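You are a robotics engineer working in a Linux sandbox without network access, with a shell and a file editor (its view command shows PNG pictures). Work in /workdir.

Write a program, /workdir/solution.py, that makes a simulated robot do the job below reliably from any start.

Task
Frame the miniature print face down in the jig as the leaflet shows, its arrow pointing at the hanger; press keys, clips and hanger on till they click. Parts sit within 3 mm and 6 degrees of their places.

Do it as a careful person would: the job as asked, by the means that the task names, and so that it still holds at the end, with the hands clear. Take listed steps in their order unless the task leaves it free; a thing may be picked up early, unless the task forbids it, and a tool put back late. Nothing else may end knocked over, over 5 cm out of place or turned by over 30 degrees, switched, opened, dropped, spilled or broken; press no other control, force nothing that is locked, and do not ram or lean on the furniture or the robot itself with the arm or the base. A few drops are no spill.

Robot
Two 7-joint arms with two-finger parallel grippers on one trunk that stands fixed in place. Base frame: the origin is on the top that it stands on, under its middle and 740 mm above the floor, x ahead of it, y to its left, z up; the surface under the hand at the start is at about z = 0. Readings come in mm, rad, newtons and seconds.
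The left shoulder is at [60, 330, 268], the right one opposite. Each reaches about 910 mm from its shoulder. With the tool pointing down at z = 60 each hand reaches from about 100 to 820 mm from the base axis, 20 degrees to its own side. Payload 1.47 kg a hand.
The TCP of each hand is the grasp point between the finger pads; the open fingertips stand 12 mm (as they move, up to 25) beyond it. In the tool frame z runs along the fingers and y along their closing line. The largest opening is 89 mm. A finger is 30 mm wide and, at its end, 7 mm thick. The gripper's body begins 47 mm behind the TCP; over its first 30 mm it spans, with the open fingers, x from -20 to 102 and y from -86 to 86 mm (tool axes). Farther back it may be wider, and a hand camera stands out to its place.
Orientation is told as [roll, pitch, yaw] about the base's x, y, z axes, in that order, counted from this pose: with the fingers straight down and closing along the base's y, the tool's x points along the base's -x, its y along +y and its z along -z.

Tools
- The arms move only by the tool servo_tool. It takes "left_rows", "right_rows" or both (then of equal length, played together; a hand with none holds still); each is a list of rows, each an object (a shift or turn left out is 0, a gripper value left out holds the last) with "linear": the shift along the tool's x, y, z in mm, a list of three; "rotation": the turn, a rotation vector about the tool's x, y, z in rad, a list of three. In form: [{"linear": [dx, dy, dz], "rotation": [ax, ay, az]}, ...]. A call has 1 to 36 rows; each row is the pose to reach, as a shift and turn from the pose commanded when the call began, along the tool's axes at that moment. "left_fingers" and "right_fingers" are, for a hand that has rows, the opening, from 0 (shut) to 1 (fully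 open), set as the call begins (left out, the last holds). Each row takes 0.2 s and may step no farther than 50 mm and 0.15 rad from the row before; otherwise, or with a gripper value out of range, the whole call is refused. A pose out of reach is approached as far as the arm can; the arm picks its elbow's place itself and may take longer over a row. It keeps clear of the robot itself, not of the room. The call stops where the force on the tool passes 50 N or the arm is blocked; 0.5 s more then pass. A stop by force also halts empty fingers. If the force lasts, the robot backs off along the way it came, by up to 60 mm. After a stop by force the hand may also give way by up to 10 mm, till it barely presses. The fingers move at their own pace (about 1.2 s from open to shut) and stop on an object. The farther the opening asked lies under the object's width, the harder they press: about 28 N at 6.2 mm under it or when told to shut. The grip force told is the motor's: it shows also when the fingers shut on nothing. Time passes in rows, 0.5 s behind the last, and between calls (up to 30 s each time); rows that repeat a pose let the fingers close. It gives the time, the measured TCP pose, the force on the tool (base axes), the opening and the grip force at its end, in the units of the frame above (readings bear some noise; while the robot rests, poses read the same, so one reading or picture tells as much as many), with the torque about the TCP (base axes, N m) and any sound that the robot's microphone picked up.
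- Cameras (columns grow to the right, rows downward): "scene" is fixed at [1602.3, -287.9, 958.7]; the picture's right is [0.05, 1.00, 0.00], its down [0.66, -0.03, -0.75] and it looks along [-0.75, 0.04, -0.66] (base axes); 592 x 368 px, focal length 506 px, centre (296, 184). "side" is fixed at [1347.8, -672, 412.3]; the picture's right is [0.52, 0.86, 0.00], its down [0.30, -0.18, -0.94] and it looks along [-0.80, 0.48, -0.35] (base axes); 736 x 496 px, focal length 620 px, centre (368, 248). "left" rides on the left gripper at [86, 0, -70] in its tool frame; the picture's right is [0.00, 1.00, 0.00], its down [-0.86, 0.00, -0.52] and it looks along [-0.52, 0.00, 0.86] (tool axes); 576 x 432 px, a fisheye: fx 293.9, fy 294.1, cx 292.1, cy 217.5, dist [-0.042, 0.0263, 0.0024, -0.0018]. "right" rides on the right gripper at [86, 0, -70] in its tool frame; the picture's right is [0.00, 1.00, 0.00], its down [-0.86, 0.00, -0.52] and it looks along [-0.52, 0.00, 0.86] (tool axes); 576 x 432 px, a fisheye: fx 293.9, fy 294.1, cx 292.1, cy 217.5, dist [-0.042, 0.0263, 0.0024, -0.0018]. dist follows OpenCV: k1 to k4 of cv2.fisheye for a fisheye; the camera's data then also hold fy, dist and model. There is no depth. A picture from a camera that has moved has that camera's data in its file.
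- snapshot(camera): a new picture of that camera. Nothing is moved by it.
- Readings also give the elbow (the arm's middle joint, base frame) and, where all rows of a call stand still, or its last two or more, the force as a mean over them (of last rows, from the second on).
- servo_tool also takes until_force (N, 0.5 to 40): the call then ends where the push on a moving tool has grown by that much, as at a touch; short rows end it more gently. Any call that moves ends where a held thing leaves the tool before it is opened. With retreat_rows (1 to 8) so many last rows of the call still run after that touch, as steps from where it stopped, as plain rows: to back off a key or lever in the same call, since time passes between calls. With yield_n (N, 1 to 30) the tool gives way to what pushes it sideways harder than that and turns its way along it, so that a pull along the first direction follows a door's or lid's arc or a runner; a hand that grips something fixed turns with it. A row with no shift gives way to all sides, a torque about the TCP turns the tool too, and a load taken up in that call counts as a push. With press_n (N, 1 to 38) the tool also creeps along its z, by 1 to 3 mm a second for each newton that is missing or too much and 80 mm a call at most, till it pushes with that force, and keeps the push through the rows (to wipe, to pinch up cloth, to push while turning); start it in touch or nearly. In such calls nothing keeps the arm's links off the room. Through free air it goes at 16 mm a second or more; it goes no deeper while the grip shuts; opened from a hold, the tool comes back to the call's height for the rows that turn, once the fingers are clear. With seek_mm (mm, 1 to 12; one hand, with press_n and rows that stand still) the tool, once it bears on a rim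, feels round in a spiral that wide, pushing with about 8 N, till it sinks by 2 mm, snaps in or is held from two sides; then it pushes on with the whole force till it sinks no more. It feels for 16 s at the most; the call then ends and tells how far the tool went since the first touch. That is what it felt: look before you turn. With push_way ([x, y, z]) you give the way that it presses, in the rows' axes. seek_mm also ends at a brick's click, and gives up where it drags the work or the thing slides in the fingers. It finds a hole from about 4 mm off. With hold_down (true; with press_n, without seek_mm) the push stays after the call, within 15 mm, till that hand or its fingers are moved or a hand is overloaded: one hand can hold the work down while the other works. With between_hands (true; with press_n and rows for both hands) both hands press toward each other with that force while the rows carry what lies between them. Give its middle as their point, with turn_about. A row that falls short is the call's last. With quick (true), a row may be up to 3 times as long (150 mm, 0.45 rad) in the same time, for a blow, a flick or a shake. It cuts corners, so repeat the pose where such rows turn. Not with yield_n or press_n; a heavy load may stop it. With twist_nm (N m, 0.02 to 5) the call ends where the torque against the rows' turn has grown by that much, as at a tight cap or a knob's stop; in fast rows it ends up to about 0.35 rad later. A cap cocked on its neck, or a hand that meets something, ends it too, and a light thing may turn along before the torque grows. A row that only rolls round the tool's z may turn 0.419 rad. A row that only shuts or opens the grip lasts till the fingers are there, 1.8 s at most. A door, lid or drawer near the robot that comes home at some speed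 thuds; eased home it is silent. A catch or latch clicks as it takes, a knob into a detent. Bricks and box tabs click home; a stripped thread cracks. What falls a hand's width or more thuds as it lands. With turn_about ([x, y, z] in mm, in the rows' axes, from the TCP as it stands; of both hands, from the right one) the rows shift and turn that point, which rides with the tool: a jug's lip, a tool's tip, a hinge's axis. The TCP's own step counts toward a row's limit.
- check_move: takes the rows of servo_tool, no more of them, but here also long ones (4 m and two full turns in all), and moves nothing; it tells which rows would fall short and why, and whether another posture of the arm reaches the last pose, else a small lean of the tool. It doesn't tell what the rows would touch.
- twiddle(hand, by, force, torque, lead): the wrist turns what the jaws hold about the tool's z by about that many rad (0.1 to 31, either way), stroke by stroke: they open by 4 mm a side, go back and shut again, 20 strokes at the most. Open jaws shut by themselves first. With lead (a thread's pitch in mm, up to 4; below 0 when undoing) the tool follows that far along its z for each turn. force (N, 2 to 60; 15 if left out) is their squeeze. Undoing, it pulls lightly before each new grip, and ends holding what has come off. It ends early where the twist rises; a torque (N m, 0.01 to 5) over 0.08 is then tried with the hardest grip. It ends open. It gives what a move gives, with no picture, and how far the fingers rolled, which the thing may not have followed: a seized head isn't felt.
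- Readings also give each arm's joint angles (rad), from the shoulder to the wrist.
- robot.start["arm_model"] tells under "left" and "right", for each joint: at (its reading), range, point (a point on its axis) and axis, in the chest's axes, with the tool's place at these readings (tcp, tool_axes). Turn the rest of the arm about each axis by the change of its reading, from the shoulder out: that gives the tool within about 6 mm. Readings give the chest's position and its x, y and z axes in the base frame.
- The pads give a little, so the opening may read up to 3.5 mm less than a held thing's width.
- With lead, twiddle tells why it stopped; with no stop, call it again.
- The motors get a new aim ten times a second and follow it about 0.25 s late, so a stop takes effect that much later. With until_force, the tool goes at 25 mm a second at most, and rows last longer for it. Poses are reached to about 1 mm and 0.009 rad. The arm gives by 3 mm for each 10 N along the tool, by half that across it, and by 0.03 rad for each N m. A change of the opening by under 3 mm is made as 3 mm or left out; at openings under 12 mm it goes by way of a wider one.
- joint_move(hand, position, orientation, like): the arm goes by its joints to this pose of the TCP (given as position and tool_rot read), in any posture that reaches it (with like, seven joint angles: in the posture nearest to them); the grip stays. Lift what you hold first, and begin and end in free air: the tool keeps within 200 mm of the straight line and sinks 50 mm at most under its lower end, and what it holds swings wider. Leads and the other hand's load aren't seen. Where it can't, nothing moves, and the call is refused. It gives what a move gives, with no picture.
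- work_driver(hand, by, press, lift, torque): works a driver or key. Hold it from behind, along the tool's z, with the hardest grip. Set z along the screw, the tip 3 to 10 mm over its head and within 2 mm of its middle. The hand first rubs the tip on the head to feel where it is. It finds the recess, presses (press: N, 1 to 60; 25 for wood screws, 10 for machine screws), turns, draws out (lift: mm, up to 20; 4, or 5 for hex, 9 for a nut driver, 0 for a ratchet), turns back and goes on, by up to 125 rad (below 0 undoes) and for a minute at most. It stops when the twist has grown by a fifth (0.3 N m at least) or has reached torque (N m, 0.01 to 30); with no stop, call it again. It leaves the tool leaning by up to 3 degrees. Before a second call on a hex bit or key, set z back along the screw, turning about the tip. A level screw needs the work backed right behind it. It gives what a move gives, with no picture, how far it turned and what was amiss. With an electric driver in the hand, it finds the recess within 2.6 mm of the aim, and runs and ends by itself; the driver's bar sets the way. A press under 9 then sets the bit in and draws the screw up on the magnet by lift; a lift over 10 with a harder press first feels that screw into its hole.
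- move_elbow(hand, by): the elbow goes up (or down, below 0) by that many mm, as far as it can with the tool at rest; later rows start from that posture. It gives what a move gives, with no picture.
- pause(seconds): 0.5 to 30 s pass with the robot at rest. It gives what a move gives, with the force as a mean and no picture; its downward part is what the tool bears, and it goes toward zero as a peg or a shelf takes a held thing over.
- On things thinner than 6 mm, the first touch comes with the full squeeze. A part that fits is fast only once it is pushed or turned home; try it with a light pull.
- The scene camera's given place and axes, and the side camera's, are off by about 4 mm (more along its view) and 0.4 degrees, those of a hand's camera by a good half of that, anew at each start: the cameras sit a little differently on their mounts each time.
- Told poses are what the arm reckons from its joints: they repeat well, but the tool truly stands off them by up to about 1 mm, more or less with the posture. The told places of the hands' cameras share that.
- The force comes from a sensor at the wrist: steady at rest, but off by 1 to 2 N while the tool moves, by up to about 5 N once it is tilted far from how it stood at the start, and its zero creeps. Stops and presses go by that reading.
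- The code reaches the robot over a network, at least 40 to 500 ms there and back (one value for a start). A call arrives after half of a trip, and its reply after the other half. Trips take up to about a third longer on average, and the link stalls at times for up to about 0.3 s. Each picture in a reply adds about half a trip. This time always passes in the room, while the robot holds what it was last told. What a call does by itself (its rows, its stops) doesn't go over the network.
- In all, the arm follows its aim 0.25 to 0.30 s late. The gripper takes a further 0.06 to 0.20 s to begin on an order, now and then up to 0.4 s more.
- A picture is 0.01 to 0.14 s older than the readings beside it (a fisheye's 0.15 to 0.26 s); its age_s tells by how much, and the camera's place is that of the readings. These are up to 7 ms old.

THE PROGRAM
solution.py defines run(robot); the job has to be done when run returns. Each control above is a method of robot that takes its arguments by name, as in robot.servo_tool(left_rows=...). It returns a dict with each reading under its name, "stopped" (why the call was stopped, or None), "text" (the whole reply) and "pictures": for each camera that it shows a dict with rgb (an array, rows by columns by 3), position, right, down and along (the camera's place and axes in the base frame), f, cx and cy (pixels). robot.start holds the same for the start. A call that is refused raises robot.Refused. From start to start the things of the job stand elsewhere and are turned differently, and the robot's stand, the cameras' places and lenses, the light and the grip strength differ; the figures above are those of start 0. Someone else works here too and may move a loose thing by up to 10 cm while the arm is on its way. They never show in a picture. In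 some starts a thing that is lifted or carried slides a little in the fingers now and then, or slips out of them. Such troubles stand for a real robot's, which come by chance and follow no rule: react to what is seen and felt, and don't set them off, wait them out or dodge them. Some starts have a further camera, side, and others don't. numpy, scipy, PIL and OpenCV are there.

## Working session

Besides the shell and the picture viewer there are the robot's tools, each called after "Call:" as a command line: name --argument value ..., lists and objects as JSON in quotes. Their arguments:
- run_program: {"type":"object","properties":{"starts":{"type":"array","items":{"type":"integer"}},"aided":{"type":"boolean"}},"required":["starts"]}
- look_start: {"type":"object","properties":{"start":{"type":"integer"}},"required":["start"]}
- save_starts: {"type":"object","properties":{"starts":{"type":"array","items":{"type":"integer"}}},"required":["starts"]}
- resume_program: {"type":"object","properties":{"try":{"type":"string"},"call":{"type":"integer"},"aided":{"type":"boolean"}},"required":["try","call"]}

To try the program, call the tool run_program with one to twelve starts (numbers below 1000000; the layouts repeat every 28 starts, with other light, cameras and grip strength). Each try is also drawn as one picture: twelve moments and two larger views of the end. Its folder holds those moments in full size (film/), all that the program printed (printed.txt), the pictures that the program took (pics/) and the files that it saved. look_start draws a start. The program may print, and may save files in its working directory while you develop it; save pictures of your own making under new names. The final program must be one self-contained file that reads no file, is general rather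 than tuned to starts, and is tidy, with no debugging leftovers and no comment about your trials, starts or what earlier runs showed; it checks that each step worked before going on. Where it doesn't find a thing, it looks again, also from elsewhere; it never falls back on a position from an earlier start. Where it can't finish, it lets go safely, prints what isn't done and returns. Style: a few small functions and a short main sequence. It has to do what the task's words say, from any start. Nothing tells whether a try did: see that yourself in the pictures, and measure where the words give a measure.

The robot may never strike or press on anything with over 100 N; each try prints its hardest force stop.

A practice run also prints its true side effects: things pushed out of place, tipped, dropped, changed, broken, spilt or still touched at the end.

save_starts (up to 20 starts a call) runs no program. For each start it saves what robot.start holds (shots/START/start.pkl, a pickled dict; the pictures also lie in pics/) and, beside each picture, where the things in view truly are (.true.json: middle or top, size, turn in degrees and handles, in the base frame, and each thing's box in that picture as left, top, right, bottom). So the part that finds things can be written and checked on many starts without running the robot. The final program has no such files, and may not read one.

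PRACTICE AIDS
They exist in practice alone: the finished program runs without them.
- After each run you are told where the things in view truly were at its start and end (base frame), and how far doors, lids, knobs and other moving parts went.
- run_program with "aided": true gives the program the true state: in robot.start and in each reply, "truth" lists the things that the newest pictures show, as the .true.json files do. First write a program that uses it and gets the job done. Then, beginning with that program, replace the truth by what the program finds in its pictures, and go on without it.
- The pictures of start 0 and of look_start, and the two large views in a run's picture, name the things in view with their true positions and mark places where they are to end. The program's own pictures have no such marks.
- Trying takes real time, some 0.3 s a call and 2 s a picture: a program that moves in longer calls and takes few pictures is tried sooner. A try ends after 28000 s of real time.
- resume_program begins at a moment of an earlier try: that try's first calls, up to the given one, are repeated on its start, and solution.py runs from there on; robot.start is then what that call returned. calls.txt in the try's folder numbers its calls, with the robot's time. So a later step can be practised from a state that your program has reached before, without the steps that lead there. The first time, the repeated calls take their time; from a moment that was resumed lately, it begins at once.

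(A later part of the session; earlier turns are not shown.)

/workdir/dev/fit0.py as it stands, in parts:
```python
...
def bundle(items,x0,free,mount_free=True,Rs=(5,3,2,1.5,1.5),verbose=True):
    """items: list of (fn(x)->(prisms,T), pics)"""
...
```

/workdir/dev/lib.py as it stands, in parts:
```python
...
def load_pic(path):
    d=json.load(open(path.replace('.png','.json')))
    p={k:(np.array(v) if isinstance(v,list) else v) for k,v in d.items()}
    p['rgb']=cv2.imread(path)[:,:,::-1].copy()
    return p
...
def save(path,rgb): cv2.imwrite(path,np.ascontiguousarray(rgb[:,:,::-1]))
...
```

```bash
cd /workdir; cat > dev/head.py <<'E'
import numpy as np, cv2, pickle, time
from scipy.spatial.transform import Rotation as Rot
np.set_printoptions(precision=2,suppress=True,linewidth=200)
R0=np.diag([-1.,1,-1])
def rpy(r,p,y): return Rot.from_euler('xyz',[r,p,y]).as_matrix()@R0
U=np.array([1,-1,0])/2**.5;V=np.array([1,1,0])/2**.5;Z=np.array([0,0,1.])
class Bot:
    def __init__(s,robot):
        s.r=robot; s.last=robot.start; s.cmd={h:s.pose(h) for h in('left','right')}
    def pose(s,h):
        return np.array(s.last[h+'_position']),rpy(*s.last[h+'_tool_rot'])
    def rows(s,h,p,R,step=40,turn=0.13):
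        p0,Ra=s.cmd[h]; d=Ra.T@(np.array(p,float)-p0); w=Rot.from_matrix(Ra.T@R).as_rotvec()
        n=int(max(1,np.ceil(np.linalg.norm(d)/step),np.ceil(np.linalg.norm(w)/turn)))
        return [dict(linear=(d*k/n).tolist(),rotation=(w*k/n).tolist()) for k in range(1,n+1)]
    def go(s,h,p,R=None,fingers=None,step=40,hold=0,tag='',**kw):
        R=s.cmd[h][1] if R is None else R; p=np.array(p,float)
        rows=s.rows(h,p,R,step); rows+=rows[-1:]*hold
        a={h+'_rows':rows}
        if fingers is not None: a[h+'_fingers']=fingers/89
        t=time.time()
        s.last=s.r.servo_tool(**a,**kw); s.cmd[h]=(p,R)
        s.show(h,tag,t)
        if s.last['stopped'] or kw: s.cmd[h]=(s.pose(h)[0],R)
        return s.last
    def show(s,h,tag,t):
        p,R=s.cmd[h];q,Q=s.pose(h);L=s.last
        known=('time_s','left_','right_','chest','left joints','right joints')
        print(tag,h[0],p,'err',q-p,1000*Rot.from_matrix(Q@R.T).as_rotvec().round(3),'F',L[h+'_contact_force'],'w',L[h+'_gripper_width'],L[h+'_finger_force'],'t',L['time_s'],round(time.time()-t,1),L['stopped'] or '',[l for l in L['text'].split('\n') if not l.startswith(known)] or '')
    def by(s,h,d,**kw): return s.go(h,s.cmd[h][0]+d,**kw)
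    def snap(s,c): return s.r.snapshot(camera=c)['pictures'][c]
    def jm(s,h,p,R,like=None):
        t=time.time()
        e=Rot.from_matrix(R@R0).as_euler('xyz')
        kw={} if like is None else dict(like=list(map(float,like)))
        try: s.last=s.r.joint_move(hand=h,position=list(map(float,p)),orientation=e.tolist(),**kw)
        except s.r.Refused as x: print('REFUSED',x); return
        s.cmd[h]=(np.array(p,float),R);s.show(h,'jm',t);print(s.last[h+'_joint angles'],s.last[h+'_elbow'])
    def view(s,h,target,dist,R,**kw):
        along=R@np.array([-0.515,0,0.857]); c=np.array(target,float)-dist*along
        s.go(h,c-R@np.array([86,0,-70.]),R,**kw); return s.snap(h)
E
cat dev/head.py > solution.py; cat >> solution.py <<'E'
def run(robot):
    b=Bot(robot);h='right'
    b.jm('left',[350,350,350],rpy(0,0,1.5))
    b.jm(h,[500,-250,300],rpy(0,0,3.0))
    J=np.array([531,-262.5,25.])
    for y,d,pt in [(3.14,230,.5),(1.2,190,0),(2.36,170,0),(3.14,170,0),(3.93,170,0),(5.1,190,0)]:
        p=b.view(h,J,d,rpy(0,pt,y));print(p['position'],p['along']*1000,p['age_s'])
        p=b.snap(h);print(p['position'],p['along']*1000,p['age_s'])
        b.by(h,0,hold=2);p=b.snap(h);print(p['position'],p['along']*1000,p['age_s'])
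    R=rpy(0,0,2.356)
    b.go(h,J+Z*60,R,hold=1)
    for d in ([.3,0,0],[.3,0,0],[.3,0,0],[-.5,0,0],[-.5,0,0],[0,.3,0],[0,.3,0],[0,.3,0],[0,-1,0],[0,0,-1],[0,0,-1],[0,0,-5],[0,0,7]):
        b.by(h,np.array(d),hold=1,tag='small')
    for w in (89,70,55,45,30,20,12,6,0):
        b.go(h,[531,-262.5,55],R,fingers=w,hold=4,tag='open');b.snap(h)
        b.go(h,[531,-262.5,25],R,step=2,until_force=3,tag='touch');b.by(h,0,hold=2,tag='rest')
    b.go(h,J+Z*60,R,hold=1)
E
```

```text
(no output)
```

Call:
run_program --starts '[24]'

```text
start 24: the program ran to its end; ended at 99 s after 83 calls; force stops 0; side effects: none; picture: runs/006_start24/film.png
truly, at the start (base frame, mm): short frame rail middle [698.0, -557.0, 21.0], turned -135.0 degrees; long frame rail middle [737.0, -387.0, 21.0], turned 135.0 degrees; short frame rail middle [208.0, -70.0, 21.0], turned -124.0 degrees; long frame rail middle [405.0, -55.0, 21.0], turned 135.0 degrees; clear pane middle [580.0, -424.0, 18.0], turned 135.0 degrees; window mat middle [647.0, -491.0, 18.0], turned 135.0 degrees; miniature print middle [368.0, -212.0, 18.0], turned 135.0 degrees; backing board middle [301.0, -145.0, 23.0], turned 135.0 degrees; butterfly key middle [836.0, -383.0, 16.0], turned -41.0 degrees; butterfly key middle [844.0, -325.0, 16.0], turned -21.0 degrees; butterfly key middle [690.0, -201.0, 16.0], turned 58.0 degrees; butterfly key middle [629.0, -150.0, 16.0], turned 121.0 degrees; brass clip middle [535.0, -101.0, 15.0], turned 70.0 degrees; brass clip middle [878.0, -396.0, 15.0], turned -88.0 degrees; brass clip middle [583.0, -116.0, 15.0], turned -94.0 degrees; brass clip middle [304.0, -32.0, 15.0], turned 12.0 degrees
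truly, at the end (base frame, mm): short frame rail middle [698.0, -557.0, 21.0], turned -135.0 degrees; long frame rail middle [737.0, -387.0, 21.0], turned 135.0 degrees; short frame rail middle [208.0, -70.0, 21.0], turned -124.0 degrees; long frame rail middle [405.0, -55.0, 21.0], turned 135.0 degrees; clear pane middle [580.0, -424.0, 18.0], turned 135.0 degrees; window mat middle [647.0, -491.0, 18.0], turned 135.0 degrees; miniature print middle [368.0, -212.0, 18.0], turned 135.0 degrees; backing board middle [301.0, -145.0, 23.0], turned 135.0 degrees; butterfly key middle [836.0, -383.0, 16.0], turned -41.0 degrees; butterfly key middle [844.0, -325.0, 16.0], turned -21.0 degrees; butterfly key middle [690.0, -201.0, 16.0], turned 58.0 degrees; butterfly key middle [629.0, -150.0, 16.0], turned 121.0 degrees; brass clip middle [535.0, -101.0, 15.0], turned 70.0 degrees; brass clip middle [878.0, -396.0, 15.0], turned -88.0 degrees; brass clip middle [583.0, -116.0, 15.0], turned -94.0 degrees; brass clip middle [304.0, -32.0, 15.0], turned 12.0 degrees
.4 3.2 stopped in row 5 (right hand): the force on the tool changed by as much as was asked; the commanded pose now lies on the row's line, as far along as the tool got ["stopped in row 5 (right hand): the force on the tool changed by as much as was asked; the commanded pose now lies on the row's line, as far along as the tool got"]
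rest r [ 531.4 -261.8   48.4] err [-0.3 -1.3  0. ] [ 1.  1. -2.] F [-0.6, 0.0, 0.3] w 20.0 0.0 t 82.7 3.4  
open r [ 531.  -262.5   55. ] err [-1.  -0.5 -0.3] [ 1.  1. -2.] F [-0.2, 0.1, 0.3] w 12.0 0.1 t 84.3 2.0  
touch r [ 531.  -262.5   25. ] err [-0.2  0.  23.3] [ 1.  1. -2.] F [-0.6, -0.2, 0.8] w 12.0 0.1 t 86.3 2.7 stopped in row 6 (right hand): the force on the tool changed by as much as was asked; the commanded pose now lies on the row's line, as far along as the tool got ["stopped in row 6 (right hand): the force on the tool changed by as much as was asked; the commanded pose now lies on the row's line, as far along as the tool got"]
rest r [ 530.8 -262.5   48.3] err [-0.2 -1.3  0.1] [ 1.  1. -2.] F [0.0, -0.2, 0.3] w 12.0 0.1 t 87.6 3.6  
open r [ 531.  -262.5   55. ] err [-0.9 -1.3 -0.2] [ 1.  1. -2.] F [-0.5, 0.0, -0.1] w 6.0 0.1 t 89.3 2.0  
touch r [ 531.  -262.5   25. ] err [-0.6 -0.7 23.3] [ 1.  1. -2.] F [-1.0, 0.2, 0.5] w 6.0 0.1 t 91.3 2.8 stopped in row 6 (right hand): the force on the tool changed by as much as was asked; the commanded pose now lies on the row's line, as far along as the tool got ["stopped in row 6 (right hand): the force on the tool changed by as much as was asked; the commanded pose now lies on the row's line, as far along as the tool got"]
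rest r [ 530.4 -263.2   48.3] err [ 0.1 -0.1  0. ] [ 1.  1. -2.] F [-0.9, 0.0, 0.2] w 6.0 0.0 t 92.6 3.4  
open r [ 531.  -262.5   55. ] err [ 0.4 -0.1 -0.6] [ 1.  1. -2.] F [-0.1, -0.2, 0.1] w 0.0 22.8 t 94.2 2.4  
touch r [ 531.  -262.5   25. ] err [ 0.4  0.1 22.6] [ 1.  1. -2.] F [-0.9, -0.4, 0.5] w 0.0 22.2 t 96.3 2.9 stopped in row 6 (right hand): the force on the tool changed by as much as was asked; the commanded pose now lies on the row's line, as far along as the tool got ["stopped in row 6 (right hand): the force on the tool changed by as much as was asked; the commanded pose now lies on the row's line, as far along as the tool got"]
rest r [ 531.4 -262.4   47.6] err [0.2 0.  0. ] [ 1.  1. -2.] F [-0.7, -0.4, 0.0] w 0.0 22.8 t 97.5 3.6  
 r [ 531.  -262.5   85. ] err [-0.6  0.   0.3] [ 1.  1. -2.] F [-0.5, 0.1, -0.3] w 0.0 22.8 t 98.6 1.6
```

```bash
cd /workdir; cat $(ls -d runs/* | tail -1)/printed.txt | cut -c1-260
```

```text
jm l [350. 350. 350.] err [-0.1  0.3  0.2] [4. 2. 3.] F [0.1, 0.1, 0.1] w 88.9 0.2 t 1.9 1.6  
[0.096, -0.639, -0.112, 2.248, -0.07, 1.529, -1.63] [-71.9, 349.0, 534.1]
jm r [ 500. -250.  300.] err [0.4 0.6 0.2] [0. 0. 4.] F [-0.3, -0.4, -0.1] w 88.9 0.1 t 5.3 2.8  
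[0.284, -0.108, -0.098, 1.953, -0.01, 1.297, 0.328] [81.0, -329.0, 565.0]
 r [ 498.54 -262.45  152.11] err [-0.14  0.05  0.29] [-4.  4. -2.] F [-0.3, -0.1, -0.2] w 88.9 0.1 t 6.8 1.5  
[ 540.8 -262.8  254.5] [ -47.    -2.1 -998.9] 0.208
[ 540.9 -262.9  254.6] [ -46.7   -1.9 -998.9] 0.209
 r [ 498.54 -262.45  152.11] err [-0.14 -0.15 -0.21] [-4.  4. -2.] F [-0.6, -0.2, -0.3] w 88.9 0.1 t 8.4 1.1  
[ 541.  -263.   254.7] [ -46.7   -1.7 -998.9] 0.193
 r [ 526.71 -273.54  117.83] err [-0.31 -0.06 -0.23] [-2. -5.  1.] F [0.1, 0.2, 0.0] w 88.9 0.2 t 12.5 3.1  
[ 495.7 -354.3  188. ] [ 190.3  481.1 -855.7] 0.195
[ 495.7 -354.2  188. ] [ 189.9  481.2 -855.8] 0.206
 r [ 526.71 -273.54  117.83] err [-0.61  0.14 -0.23] [-4. -4.  4.] F [0.1, 0.1, 0.1] w 88.9 0.1 t 14.2 1.1  
[ 495.8 -354.2  188.2] [ 189.7  481.2 -855.8] 0.201
 r [ 532.1  -263.59  100.69] err [ 0.4   0.49 -0.39] [0. 0. 2.] F [-0.7, 0.4, -0.5] w 88.9 0.0 t 16.9 2.1  
[ 593.4 -324.3  171. ] [-366.2  363.7 -856.5] 0.199
[ 593.2 -324.3  170.9] [-366.1  364.  -856.4] 0.209
 r [ 532.1  -263.59  100.69] err [ 0.2   0.29 -0.59] [-2.  1. -2.] F [-0.4, 0.4, -0.2] w 88.9 0.1 t 18.6 1.1  
[ 593.2 -324.3  171. ] [-365.8  364.2 -856.4] 0.194
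 r [ 532.55 -262.5   100.69] err [-0.25 -0.4  -0.69] [-4. -0.  5.] F [-0.3, -0.1, 0.0] w 88.9 0.0 t 20.9 1.8  
[ 618.4 -263.4  170.8] [-515.6   -2.9 -856.8] 0.19
[ 618.4 -263.6  170.9] [-515.5   -2.2 -856.8] 0.201
 r [ 532.55 -262.5   100.69] err [-0.25 -0.5  -0.59] [-3. -2.  1.] F [-0.2, 0.1, -0.2] w 88.9 0.0 t 22.6 1.0  
[ 618.4 -263.6  171. ] [-515.4   -1.8 -856.9] 0.205
 r [ 532.09 -261.4   100.69] err [-0.19  0.4  -0.69] [-3. -3.  4.] F [-0.8, -0.1, -0.3] w 88.9 0.0 t 24.9 1.7  
[ 592.5 -200.8  170.9] [-360.  -369.8 -856.5] 0.192
[ 592.6 -200.8  170.9] [-360.4 -369.4 -856.5] 0.213
 r [ 532.09 -261.4   100.69] err [-0.19  0.6  -0.59] [-3. -3.  2.] F [-0.7, 0.0, -0.3] w 88.9 0.0 t 26.6 1.0  
[ 592.6 -200.9  171. ] [-360.4 -369.1 -856.6] 0.197
 r [ 526.52 -251.53  117.83] err [-0.02 -0.07 -0.63] [-2. -3. -2.] F [-0.6, 0.3, -0.3] w 88.9 0.0 t 29.3 2.0  
[ 494.8 -172.7  187.8] [ 198.2 -480.1 -854.6] 0.208
[ 494.9 -172.6  187.8] [ 197.7 -480.2 -854.7] 0.186
 r [ 526.52 -251.53  117.83] err [ 0.18  0.03 -0.63] [-2. -3. -4.] F [-0.5, 0.3, -0.3] w 88.9 0.1 t 30.9 1.1  
[ 495.  -172.6  187.8] [ 197.5 -480.2 -854.7] 0.203
 r [ 531.  -262.5   85. ] err [ 0.2 -0.6 -0.1] [ 1.  1. -2.] F [-0.1, 0.1, -0.1] w 88.9 0.1 t 36.4 4.2  
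small r [ 531.3 -262.5   85. ] err [-0.2 -0.4 -0.1] [1. 1. 0.] F [-0.4, 0.1, -0.4] w 88.9 0.1 t 37.5 1.2  
small r [ 531.6 -262.5   85. ] err [-0.5 -0.3 -0.1] [1. 1. 0.] F [-0.5, 0.2, -0.4] w 88.9 0.0 t 38.6 0.9  
small r [ 531.9 -262.5   85. ] err [ 0.2 -0.3 -0.2] [1. 1. 0.] F [-0.5, 0.1, -0.4] w 88.9 0.0 t 39.9 1.0  
small r [ 531.4 -262.5   85. ] err [-0.4 -0.1 -0.1] [1. 1. 0.] F [-0.5, -0.1, -0.2] w 88.9 0.0 t 41.0 0.9  
small r [ 530.9 -262.5   85. ] err [ 0.1 -0.2 -0.2] [1. 1. 0.] F [-0.6, -0.1, -0.1] w 88.9 0.1 t 42.0 0.9  
small r [ 530.9 -262.2   85. ] err [ 0.1 -0.4 -0.2] [1. 1. 0.] F [-0.6, 0.0, -0.2] w 88.9 0.0 t 43.1 1.1  
small r [ 530.9 -261.9   85. ] err [ 0.1  0.  -0.2] [1. 1. 0.] F [-0.7, 0.2, -0.1] w 88.9 0.1 t 44.2 0.9  
small r [ 530.9 -261.6   85. ] err [ 0.  -0.3 -0.2] [1. 1. 0.] F [-0.7, 0.2, -0.1] w 88.9 0.1 t 45.3 0.8  
small r [ 530.9 -262.6   85. ] err [ 0.  -0.1 -0.2] [1. 1. 0.] F [-0.7, 0.4, 0.1] w 88.9 0.0 t 46.4 0.8  
small r [ 530.9 -262.6   84. ] err [ 0.1 -0.2 -0.4] [1. 1. 0.] F [-0.7, 0.2, -0.3] w 88.9 0.0 t 47.5 0.9  
small r [ 530.9 -262.6   83. ] err [ 0.  -0.3 -0.5] [1. 1. 0.] F [-0.4, -0.3, -0.2] w 88.9 0.1 t 48.6 1.2  
small r [ 530.9 -262.6   78. ] err [-0.5 -0.1 -0.2] [1. 1. 0.] F [-0.6, 0.0, -0.2] w 88.9 0.0 t 49.6 0.9  
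small r [ 530.9 -262.6   85. ] err [ 0.1 -0.  -0.3] [1. 1. 0.] F [-0.6, 0.5, -0.6] w 88.9 0.2 t 50.7 0.8  
open r [ 531.  -262.5   55. ] err [-0.4  0.1  0.3] [1. 1. 0.] F [-0.6, -0.1, 0.0] w 88.9 0.1 t 52.4 1.3  
touch r [ 531.  -262.5   25. ] err [-0.4  0.4 10.4] [1. 1. 0.] F [-1.0, -0.3, 1.4] w 88.9 0.0 t 55.6 4.0 stopped in row 12 (right hand): the force on the tool changed by as much as was asked; the commanded pose now lies on the row's line, as far along as the t
rest r [ 530.6 -262.1   35.4] err [0.1 0.  0. ] [1. 1. 0.] F [-0.6, -0.1, 0.5] w 88.9 0.3 t 56.9 3.3  
open r [ 531.  -262.5   55. ] err [ 0.6 -0.7  0.4] [1. 1. 0.] F [-0.2, -0.1, -0.1] w 69.9 0.0 t 58.6 2.0  
touch r [ 531.  -262.5   25. ] err [ 0.6 -0.5 16.9] [1. 1. 0.] F [-0.5, 0.2, 0.7] w 69.9 0.5 t 61.2 3.2 stopped in row 9 (right hand): the force on the tool changed by as much as was asked; the commanded pose now lies on the row's line, as far along as the too
rest r [ 531.6 -263.    41.9] err [0.1 0.1 0. ] [1. 1. 0.] F [-0.5, 0.2, 0.5] w 69.9 0.1 t 62.5 3.4  
open r [ 531.  -262.5   55. ] err [-0.6 -0.5 -0.3] [1. 1. 0.] F [-0.6, 0.1, 0.0] w 54.9 0.2 t 64.2 2.1  
touch r [ 531.  -262.5   25. ] err [-0.5 -0.2 20.2] [1. 1. 0.] F [-0.2, 0.1, 0.8] w 54.9 0.0 t 66.4 2.8 stopped in row 7 (right hand): the force on the tool changed by as much as was asked; the commanded pose now lies on the row's line, as far along as the too
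rest r [ 530.5 -262.7   45.2] err [0.1 0.  0. ] [1. 1. 0.] F [-0.5, 0.0, 0.6] w 54.9 0.2 t 67.7 3.5  
open r [ 531.  -262.5   55. ] err [ 0.2 -0.3  0.1] [1. 1. 0.] F [-0.3, -0.1, 0.1] w 44.7 0.1 t 69.3 2.0  
touch r [ 531.  -262.5   25. ] err [ 0.1  0.  21.9] [1. 1. 0.] F [-0.2, 0.4, 0.4] w 44.7 0.0 t 71.5 3.1 stopped in row 7 (right hand): the force on the tool changed by as much as was asked; the commanded pose now lies on the row's line, as far along as the too
rest r [ 531.1 -262.5   46.9] err [-0.1 -0.1  0. ] [1. 1. 0.] F [-0.4, 0.1, 0.2] w 44.7 0.1 t 72.8 3.5  
open r [ 531.  -262.5   55. ] err [-0.2 -0.1 -0.2] [1. 1. 0.] F [-0.4, -0.4, 0.0] w 29.9 0.0 t 74.5 2.2  
touch r [ 531.  -262.5   25. ] err [ 0.   0.3 23.2] [1. 1. 0.] F [-0.5, 0.2, 0.7] w 29.9 0.0 t 76.5 2.9 stopped in row 6 (right hand): the force on the tool changed by as much as was asked; the commanded pose now lies on the row's line, as far along as the too
rest r [ 531.  -262.2   48.2] err [ 0.1 -0.1  0. ] [1. 1. 0.] F [-0.6, -0.1, 0.4] w 29.9 0.0 t 77.8 3.5  
open r [ 531.  -262.5   55. ] err [0.1 0.4 0.1] [ 1.  1. -2.] F [-0.3, -0.1, 0.0] w 20.0 0.0 t 79.5 2.2  
touch r [ 531.  -262.5   25. ] err [ 0.4  0.7 23.4] [1. 1. 0.] F [-0.6, 0.6, 0.7] w 20.0 0.1 t 81.4 3.2 stopped in row 5 (right hand): the force on the tool changed by as much as was asked; the commanded pose now lies on the row's line, as far along as the too
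rest r [ 531.4 -261.8   48.4] err [-0.3 -1.3  0. ] [ 1.  1. -2.] F [-0.6, 0.0, 0.3] w 20.0 0.0 t 82.7 3.4  
open r [ 531.  -262.5   55. ] err [-1.  -0.5 -0.3] [ 1.  1. -2.] F [-0.2, 0.1, 0.3] w 12.0 0.1 t 84.3 2.0  
touch r [ 531.  -262.5   25. ] err [-0.2  0.  23.3] [ 1.  1. -2.] F [-0.6, -0.2, 0.8] w 12.0 0.1 t 86.3 2.7 stopped in row 6 (right hand): the force on the tool changed by as much as was asked; the commanded pose now lies on the row's line, as far along as the
rest r [ 530.8 -262.5   48.3] err [-0.2 -1.3  0.1] [ 1.  1. -2.] F [0.0, -0.2, 0.3] w 12.0 0.1 t 87.6 3.6  
open r [ 531.  -262.5   55. ] err [-0.9 -1.3 -0.2] [ 1.  1. -2.] F [-0.5, 0.0, -0.1] w 6.0 0.1 t 89.3 2.0  
touch r [ 531.  -262.5   25. ] err [-0.6 -0.7 23.3] [ 1.  1. -2.] F [-1.0, 0.2, 0.5] w 6.0 0.1 t 91.3 2.8 stopped in row 6 (right hand): the force on the tool changed by as much as was asked; the commanded pose now lies on the row's line, as far along as the t
rest r [ 530.4 -263.2   48.3] err [ 0.1 -0.1  0. ] [ 1.  1. -2.] F [-0.9, 0.0, 0.2] w 6.0 0.0 t 92.6 3.4  
open r [ 531.  -262.5   55. ] err [ 0.4 -0.1 -0.6] [ 1.  1. -2.] F [-0.1, -0.2, 0.1] w 0.0 22.8 t 94.2 2.4  
touch r [ 531.  -262.5   25. ] err [ 0.4  0.1 22.6] [ 1.  1. -2.] F [-0.9, -0.4, 0.5] w 0.0 22.2 t 96.3 2.9 stopped in row 6 (right hand): the force on the tool changed by as much as was asked; the commanded pose now lies on the row's line, as far along as the
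rest r [ 531.4 -262.4   47.6] err [0.2 0.  0. ] [ 1.  1. -2.] F [-0.7, -0.4, 0.0] w 0.0 22.8 t 97.5 3.6  
 r [ 531.  -262.5   85. ] err [-0.6  0.   0.3] [ 1.  1. -2.] F [-0.5, 0.1, -0.3] w 0.0 22.8 t 98.6 1.6  
```

```bash
cd /workdir/dev; python3 - <<'E'
from fit0 import *
fs=sorted(glob.glob('../runs/006_start24/pics/0*_right.png'))[1:];P=[load_pic(f) for f in fs]
print(len(P))
x=pickle.load(open('x24.pkl','rb'));M=['m%d'%i for i in range(6)]
for k in range(3):
    y=bundle([(jig,P[k:18:3])],x,'jx jy jz ja'.split()+M+'a b w c d h'.split(),Rs=(4,3,2,1.5,1.5))
ims=[p['rgb'][200:432,130:455] for p in P[18:]]
save('/tmp/a.png',cv2.resize(np.vstack([np.hstack(ims[i:i+3]) for i in(0,3,6)]),None,fx=1.6,fy=1.6,interpolation=cv2.INTER_CUBIC))
E
```

```text
27
{'jx': 531.52, 'jy': -262.62, 'jz': 21.37, 'ja': -43.74, 'm0': -1.2, 'm1': -1.82, 'm2': 3.7, 'm3': 0.06, 'm4': 1.26, 'm5': -1.93, 'a': 58.46, 'b': 91.01, 'w': 15.26, 'c': 24.21, 'd': 49.93, 'h': 8.09}
[(520, 0.28), (485, 0.31), (448, 0.36), (480, 0.27), (487, 0.23), (545, 0.3)]
{'jx': 531.49, 'jy': -262.58, 'jz': 22.96, 'ja': -44.1, 'm0': -0.88, 'm1': -0.89, 'm2': 1.46, 'm3': 0.1, 'm4': 1.07, 'm5': -1.31, 'a': 58.88, 'b': 91.47, 'w': 15.33, 'c': 24.41, 'd': 50.46, 'h': 8.12}
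[(521, 0.2), (490, 0.29), (459, 0.35), (481, 0.2), (485, 0.17), (546, 0.16)]
{'jx': 531.52, 'jy': -262.6, 'jz': 22.67, 'ja': -44.18, 'm0': -0.78, 'm1': -1.14, 'm2': 1.59, 'm3': 0.07, 'm4': 1.05, 'm5': -1.13, 'a': 58.91, 'b': 91.55, 'w': 15.34, 'c': 24.48, 'd': 50.51, 'h': 8.09}
[(521, 0.2), (492, 0.24), (445, 0.33), (480, 0.2), (485, 0.17), (546, 0.19)]
```

View /tmp/a.png

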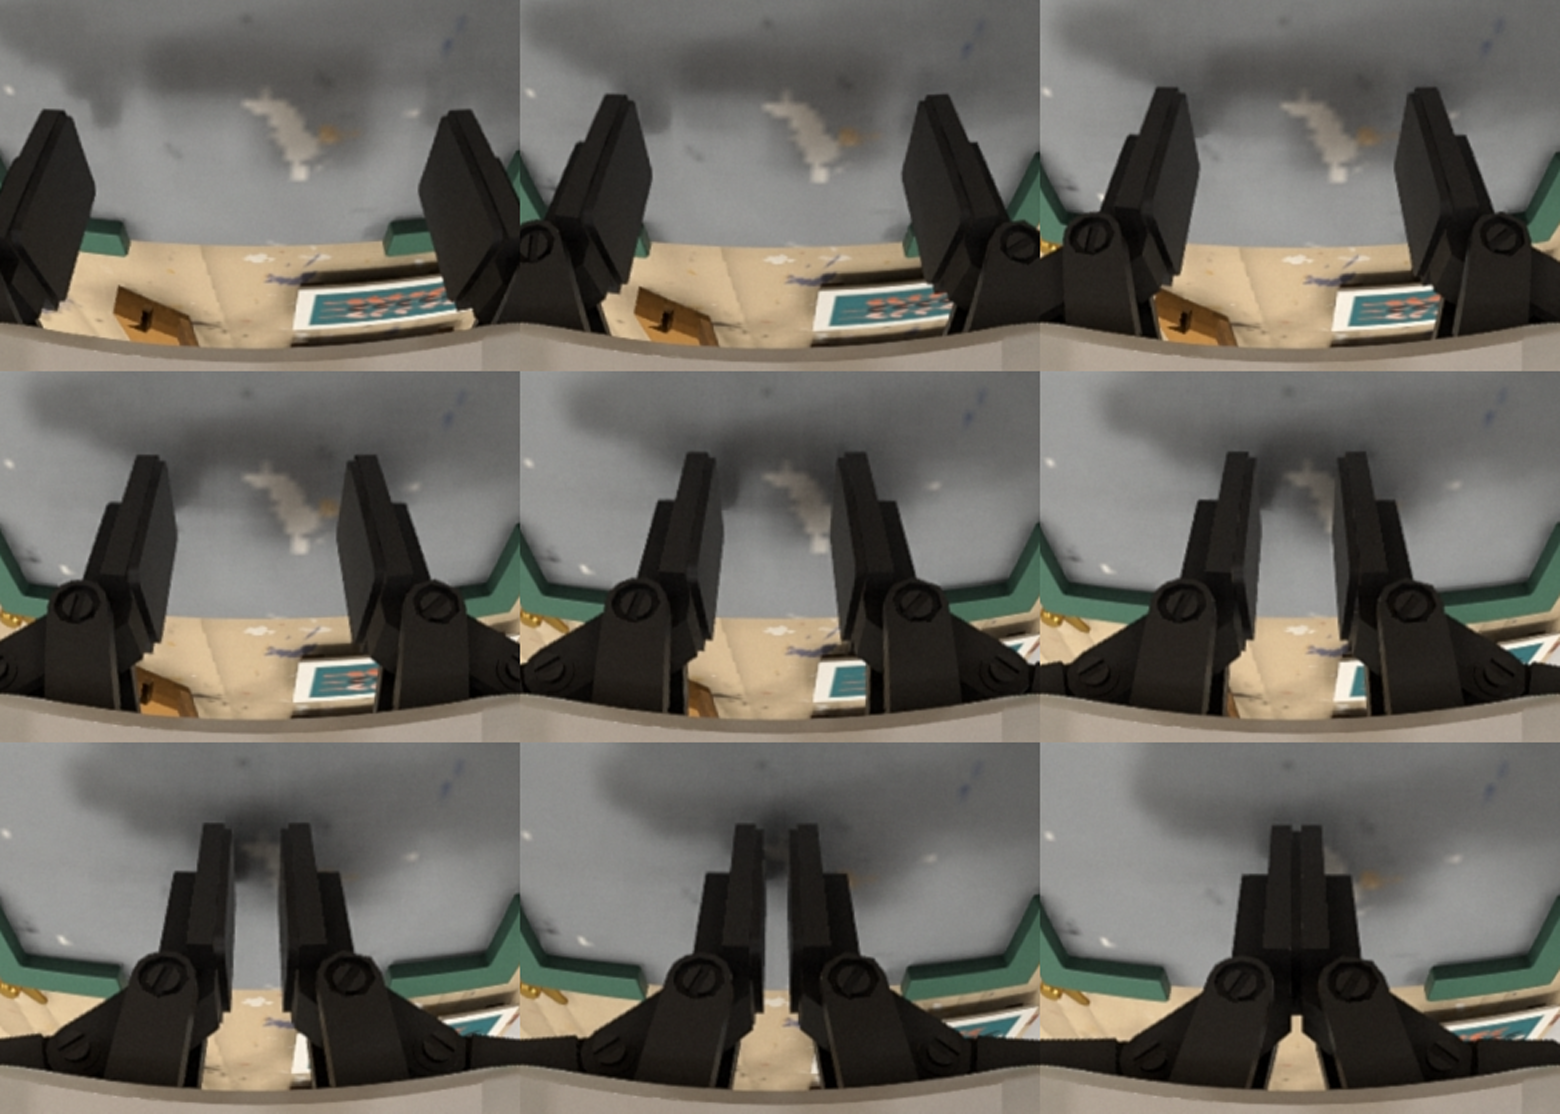

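```bash
cd /workdir
python3 - <<'E'
s=open('dev/head.py').read()
s=s.replace("L['stopped'] or '',[l for l in L['text'].split('\\n') if not l.startswith(known)] or '')","[l[:130] for l in L['text'].split('\\n') if not l.startswith(known)] or '')")
s+='''
def tip(w): return np.interp(w,[0,12,20,30,45,55,70,89],[25,25.3,25.4,25.2,23.9,22.2,18.9,12.4])
def axes(z,x):
    z=np.array(z,float);x=np.array(x,float);return np.c_[x,np.cross(z,x),z]
'''
open('dev/head.py','w').write(s)
E
cat dev/head.py > solution.py; cat >> solution.py <<'E'
def run(robot):
    b=Bot(robot);L,Rr='left','right'
    b.jm(Rr,[600,-250,300],rpy(0,0,3.0))
    b.go(Rr,[650,-300,50],fingers=20);b.go(Rr,[650,-300,25],step=2,until_force=2,tag='board');b.go(Rr,[650,-300,250],fingers=70)
    R=rpy(0,0,np.radians(225));c=np.array([368,-212,0])+V*20
    b.jm(L,[400,-100,230],rpy(0,0,2.5))
    b.go(L,c+Z*90,R,fingers=68,hold=2);b.snap(L)
    b.go(L,c+Z*(14.5+tip(55)),step=10,hold=1)
    b.by(L,0,fingers=53,hold=4,tag='grip');b.snap(L)
    b.by(L,Z*30,step=10,hold=2);b.snap(L)
    b.by(L,Z*150)
    H=np.array([450,-60,200.])
    RL=axes([0,-1,0],[0,0,1]);RR=axes([0,1,0],[0,0,1])
    b.jm(L,H+[0,19,0],RL);b.snap(L)
    b.jm(Rr,H+[0,-100,-40],RR);b.by(Rr,0,hold=2);b.snap(Rr);b.snap('side');b.snap('scene')
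    b.go(Rr,H+[0,-50,-40],hold=2);b.snap(Rr)
    b.go(Rr,H+[0,-19,-40],step=8,hold=2);b.snap(Rr)
    b.by(Rr,0,fingers=53,hold=4,tag='grip');b.snap(Rr)
    b.by(L,0,fingers=68,hold=4,tag='open');b.by(L,[0,80,0],step=20,hold=1);b.snap(Rr)
    b.jm(L,[350,350,350],rpy(0,0,1.5))
    b.jm(Rr,[450,-200,200],R)
    b.go(Rr,c+Z*70,hold=2);b.snap(Rr)
    b.go(Rr,c+Z*(15+tip(55)),step=10,hold=1)
    b.by(Rr,0,fingers=68,hold=4,tag='open');b.by(Rr,Z*80,hold=2);b.snap(Rr)
E
```

```text
(no output)
```

Call:
run_program --starts '[24]'

```text
start 24: the program ran to its end; ended at 59 s after 37 calls; force stops 0; side effects: none; picture: runs/007_start24/film.png
truly, at the start (base frame, mm): short frame rail middle [698.0, -557.0, 21.0], turned -135.0 degrees; long frame rail middle [737.0, -387.0, 21.0], turned 135.0 degrees; short frame rail middle [208.0, -70.0, 21.0], turned -124.0 degrees; long frame rail middle [405.0, -55.0, 21.0], turned 135.0 degrees; clear pane middle [580.0, -424.0, 18.0], turned 135.0 degrees; window mat middle [647.0, -491.0, 18.0], turned 135.0 degrees; miniature print middle [368.0, -212.0, 18.0], turned 135.0 degrees; backing board middle [301.0, -145.0, 23.0], turned 135.0 degrees; butterfly key middle [836.0, -383.0, 16.0], turned -41.0 degrees; butterfly key middle [844.0, -325.0, 16.0], turned -21.0 degrees; butterfly key middle [690.0, -201.0, 16.0], turned 58.0 degrees; butterfly key middle [629.0, -150.0, 16.0], turned 121.0 degrees; brass clip middle [535.0, -101.0, 15.0], turned 70.0 degrees; brass clip middle [878.0, -396.0, 15.0], turned -88.0 degrees; brass clip middle [583.0, -116.0, 15.0], turned -94.0 degrees; brass clip middle [304.0, -32.0, 15.0], turned 12.0 degrees
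truly, at the end (base frame, mm): short frame rail middle [699.0, -556.0, 21.0], turned -135.0 degrees; long frame rail middle [738.0, -387.0, 21.0], turned 135.0 degrees; short frame rail middle [208.0, -70.0, 21.0], turned -124.0 degrees; long frame rail middle [405.0, -55.0, 21.0], turned 135.0 degrees; clear pane middle [580.0, -424.0, 18.0], turned 135.0 degrees; window mat middle [647.0, -491.0, 18.0], turned 135.0 degrees; miniature print middle [395.0, -184.0, 17.0], turned -45.0 degrees; backing board middle [301.0, -145.0, 23.0], turned 135.0 degrees; butterfly key middle [836.0, -383.0, 16.0], turned -41.0 degrees; butterfly key middle [845.0, -325.0, 16.0], turned -21.0 degrees; butterfly key middle [690.0, -201.0, 16.0], turned 58.0 degrees; butterfly key middle [629.0, -150.0, 16.0], turned 121.0 degrees; brass clip middle [535.0, -101.0, 15.0], turned 70.0 degrees; brass clip middle [879.0, -396.0, 15.0], turned -88.0 degrees; brass clip middle [584.0, -116.0, 15.0], turned -94.0 degrees; brass clip middle [304.0, -32.0, 15.0], turned 12.0 degrees
9 17.6 t 21.4 4.3 
 l [ 382.14 -197.86   66.7 ] err [ 0.16 -0.34 -0.3 ] [ 6. -0. -2.] F [0.1, -0.1, 0.0] w 54.9 18.1 t 23.3 3.6 
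 l [ 382.14 -197.86  216.7 ] err [-0.14  0.06 -0.4 ] [ 7. -0. -4.] F [-0.1, 0.0, -0.8] w 54.9 18.1 t 25.0 2.6 
jm l [450. -41. 200.] err [-0.5 -0.5 -0.2] [ 0. -0. -2.] F [0.0, -0.4, 0.0] w 54.9 17.5 t 30.4 9.1 
[2.227, -1.351, -1.66, 2.347, 1.018, 0.269, -2.508] [276.1, 525.9, 327.1]
jm r [ 450. -160.  160.] err [-0.4  0.2 -0.4] [-1.  1.  1.] F [-0.1, 0.3, 0.5] w 70.5 0.0 t 34.5 5.7 
[1.765, -1.004, -1.927, 2.407, 0.785, 0.913, -2.417] [158.0, -573.0, 409.9]
 r [ 450. -160.  160.] err [ 0.  -0.2  0.1] [-3.  2.  1.] F [-0.1, 0.2, 0.5] w 70.5 0.0 t 35.8 1.7 
 r [ 450. -110.  160.] err [ 0.1 -0.3  0. ] [-4.  1.  2.] F [-0.3, 0.4, 0.6] w 70.5 0.0 t 37.9 2.4 
 r [450. -79. 160.] err [ 1.1 -0.5  1.3] [-2. -6. -1.] F [-0.1, 0.3, 0.9] w 70.5 0.2 t 40.0 4.0 ['the right forearm leant on something, up to 20 N']
grip r [450. -79. 160.] err [ 0.6 -0.5  0.9] [ 1. -4. -4.] F [-0.9, 1.6, 1.0] w 54.9 17.8 t 42.2 5.7 ['the right forearm leant on something, up to 27 N']
open l [450. -41. 200.] err [ 0.  -0.2  0. ] [ 0.  0. -2.] F [0.0, -0.4, 0.1] w 68.1 0.1 t 44.3 6.4 ['the right forearm leant on something, up to 17 N']
 l [450.  39. 200.] err [-0.1 -0.1 -0.2] [-0.  0. -2.] F [-0.1, -0.7, 0.1] w 68.1 0.0 t 46.0 5.2 ['the right forearm leant on something, up to 14 N']
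jm l [350. 350. 350.] err [-0.2 -0.1  0. ] [-0. -2. -1.] F [0.3, -0.2, 0.3] w 68.1 0.1 t 48.5 8.5 ['the right forearm leant on something, up to 20 N']
[0.668, -0.75, -0.471, 2.238, -0.316, 1.595, -1.339] [-55.0, 451.0, 513.9]
jm r [ 450. -200.  200.] err [-0.1  0.1 -1.1] [ 0.  3. -4.] F [-0.7, 0.0, 0.1] w 54.9 17.5 t 51.8 6.2 ['the right forearm leant on something, up to 10 N']
[0.239, -0.159, 0.079, 2.299, 0.016, 1.004, -0.473] [64.1, -325.0, 566.0]
 r [ 382.14 -197.86   70.  ] err [-0.44  0.06  0.4 ] [ 1.  1. -2.] F [-0.1, 0.1, 0.1] w 54.9 17.7 t 53.7 2.9 
 r [ 382.14 -197.86   37.2 ] err [0.06 0.26 0.8 ] [ 3. -0. -2.] F [-0.9, -0.2, 1.9] w 54.9 17.6 t 55.5 3.5 
open r [ 382.14 -197.86   37.2 ] err [ 0.06  0.16 -0.2 ] [ 3. -0. -2.] F [-0.5, 0.1, -0.1] w 68.1 0.0 t 57.6 2.9 
 r [ 382.14 -197.86  117.2 ] err [-0.34  0.26  0.1 ] [ 3. -0. -2.] F [-0.4, 0.3, -0.3] w 68.1 0.0 t 59.1 1.1
```

```bash
cd /workdir; D=$(ls -d runs/* | tail -1); head -20 $D/printed.txt | cut -c1-230; cat > dev/sheet.py <<'E'
import sys,glob,cv2,numpy as np
# usage: sheet.py rundir first last [cols] [scale]
d=sorted(glob.glob('/workdir/runs/%s*'%sys.argv[1]))[-1]
fs=[f for f in sorted(glob.glob(d+'/pics/*.png'),key=lambda f:(int(f.split('/')[-1].split('_')[0]),f)) if '/000_' not in f]
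a,b=int(sys.argv[2]),int(sys.argv[3]);c=int(sys.argv[4]) if len(sys.argv)>4 else 4;k=float(sys.argv[5]) if len(sys.argv)>5 else .75
ims=[]
for i,f in list(enumerate(fs))[a:b]:
    im=cv2.resize(cv2.imread(f),(int(576*k),int(432*k)),interpolation=cv2.INTER_AREA);cv2.putText(im,'%d %s'%(i,f.split('/')[-1][:-4]),(3,14),0,.5,(0,0,255),2);ims.append(im)
while len(ims)%c: ims.append(ims[0]*0)
cv2.imwrite('/tmp/a.png',np.vstack([np.hstack(ims[i:i+c]) for i in range(0,len(ims),c)]));print(d,len(fs))
E
python3 dev/sheet.py "" 0 16
```

```text
jm r [ 600. -250.  300.] err [-0.1  0.4 -0.2] [ 2.  3. -2.] F [-0.1, 0.2, -0.3] w 88.9 0.0 t 3.3 2.7 
[-0.14, 0.246, 0.335, 1.541, -0.079, 1.37, 0.346] [180.9, -329.9, 540.0]
 r [ 650. -300.   50.] err [ 0.2  0.  -0.2] [ 0.  3. -0.] F [-0.3, -0.2, -0.1] w 20.0 0.0 t 5.6 1.8 
board r [ 650. -300.   25.] err [-0.3  0.1  9.6] [ 0.  3. -2.] F [-0.8, -0.2, 0.1] w 20.0 0.1 t 8.2 3.9 ["stopped in row 10 (right hand): the force on the tool changed by as much as was asked; the commanded pose now lies on the ro
 r [ 650. -300.  250.] err [-0.8 -0.4  0.2] [ 2. -0. -2.] F [-0.4, -0.3, -0.5] w 70.5 0.0 t 10.1 2.5 
jm l [ 400. -100.  230.] err [ 0.  -0.1 -0.1] [0. 0. 3.] F [0.0, 0.0, 0.0] w 88.9 0.0 t 14.0 3.1 
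[1.445, 0.314, -0.628, 1.703, 0.197, 1.189, 0.129] [107.0, 204.0, 534.0]
 l [ 382.14 -197.86   90.  ] err [ 0.26 -0.44 -0.2 ] [ 4.  4. -3.] F [0.2, -0.1, 0.2] w 68.1 0.0 t 17.3 2.9 
 l [ 382.14 -197.86   36.7 ] err [ 0.36  0.46 -0.4 ] [ 5.  5. -4.] F [0.2, -0.1, 0.2] w 68.1 0.0 t 19.6 1.7 
grip l [ 382.14 -197.86   36.7 ] err [-0.04  0.36 -0.3 ] [ 6. -0. -2.] F [0.1, -0.1, 0.2] w 54.9 17.6 t 21.4 4.3 
 l [ 382.14 -197.86   66.7 ] err [ 0.16 -0.34 -0.3 ] [ 6. -0. -2.] F [0.1, -0.1, 0.0] w 54.9 18.1 t 23.3 3.6 
 l [ 382.14 -197.86  216.7 ] err [-0.14  0.06 -0.4 ] [ 7. -0. -4.] F [-0.1, 0.0, -0.8] w 54.9 18.1 t 25.0 2.6 
jm l [450. -41. 200.] err [-0.5 -0.5 -0.2] [ 0. -0. -2.] F [0.0, -0.4, 0.0] w 54.9 17.5 t 30.4 9.1 
[2.227, -1.351, -1.66, 2.347, 1.018, 0.269, -2.508] [276.1, 525.9, 327.1]
jm r [ 450. -160.  160.] err [-0.4  0.2 -0.4] [-1.  1.  1.] F [-0.1, 0.3, 0.5] w 70.5 0.0 t 34.5 5.7 
[1.765, -1.004, -1.927, 2.407, 0.785, 0.913, -2.417] [158.0, -573.0, 409.9]
 r [ 450. -160.  160.] err [ 0.  -0.2  0.1] [-3.  2.  1.] F [-0.1, 0.2, 0.5] w 70.5 0.0 t 35.8 1.7 
 r [ 450. -110.  160.] err [ 0.1 -0.3  0. ] [-4.  1.  2.] F [-0.3, 0.4, 0.6] w 70.5 0.0 t 37.9 2.4 
/workdir/runs/007_start24 13
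```

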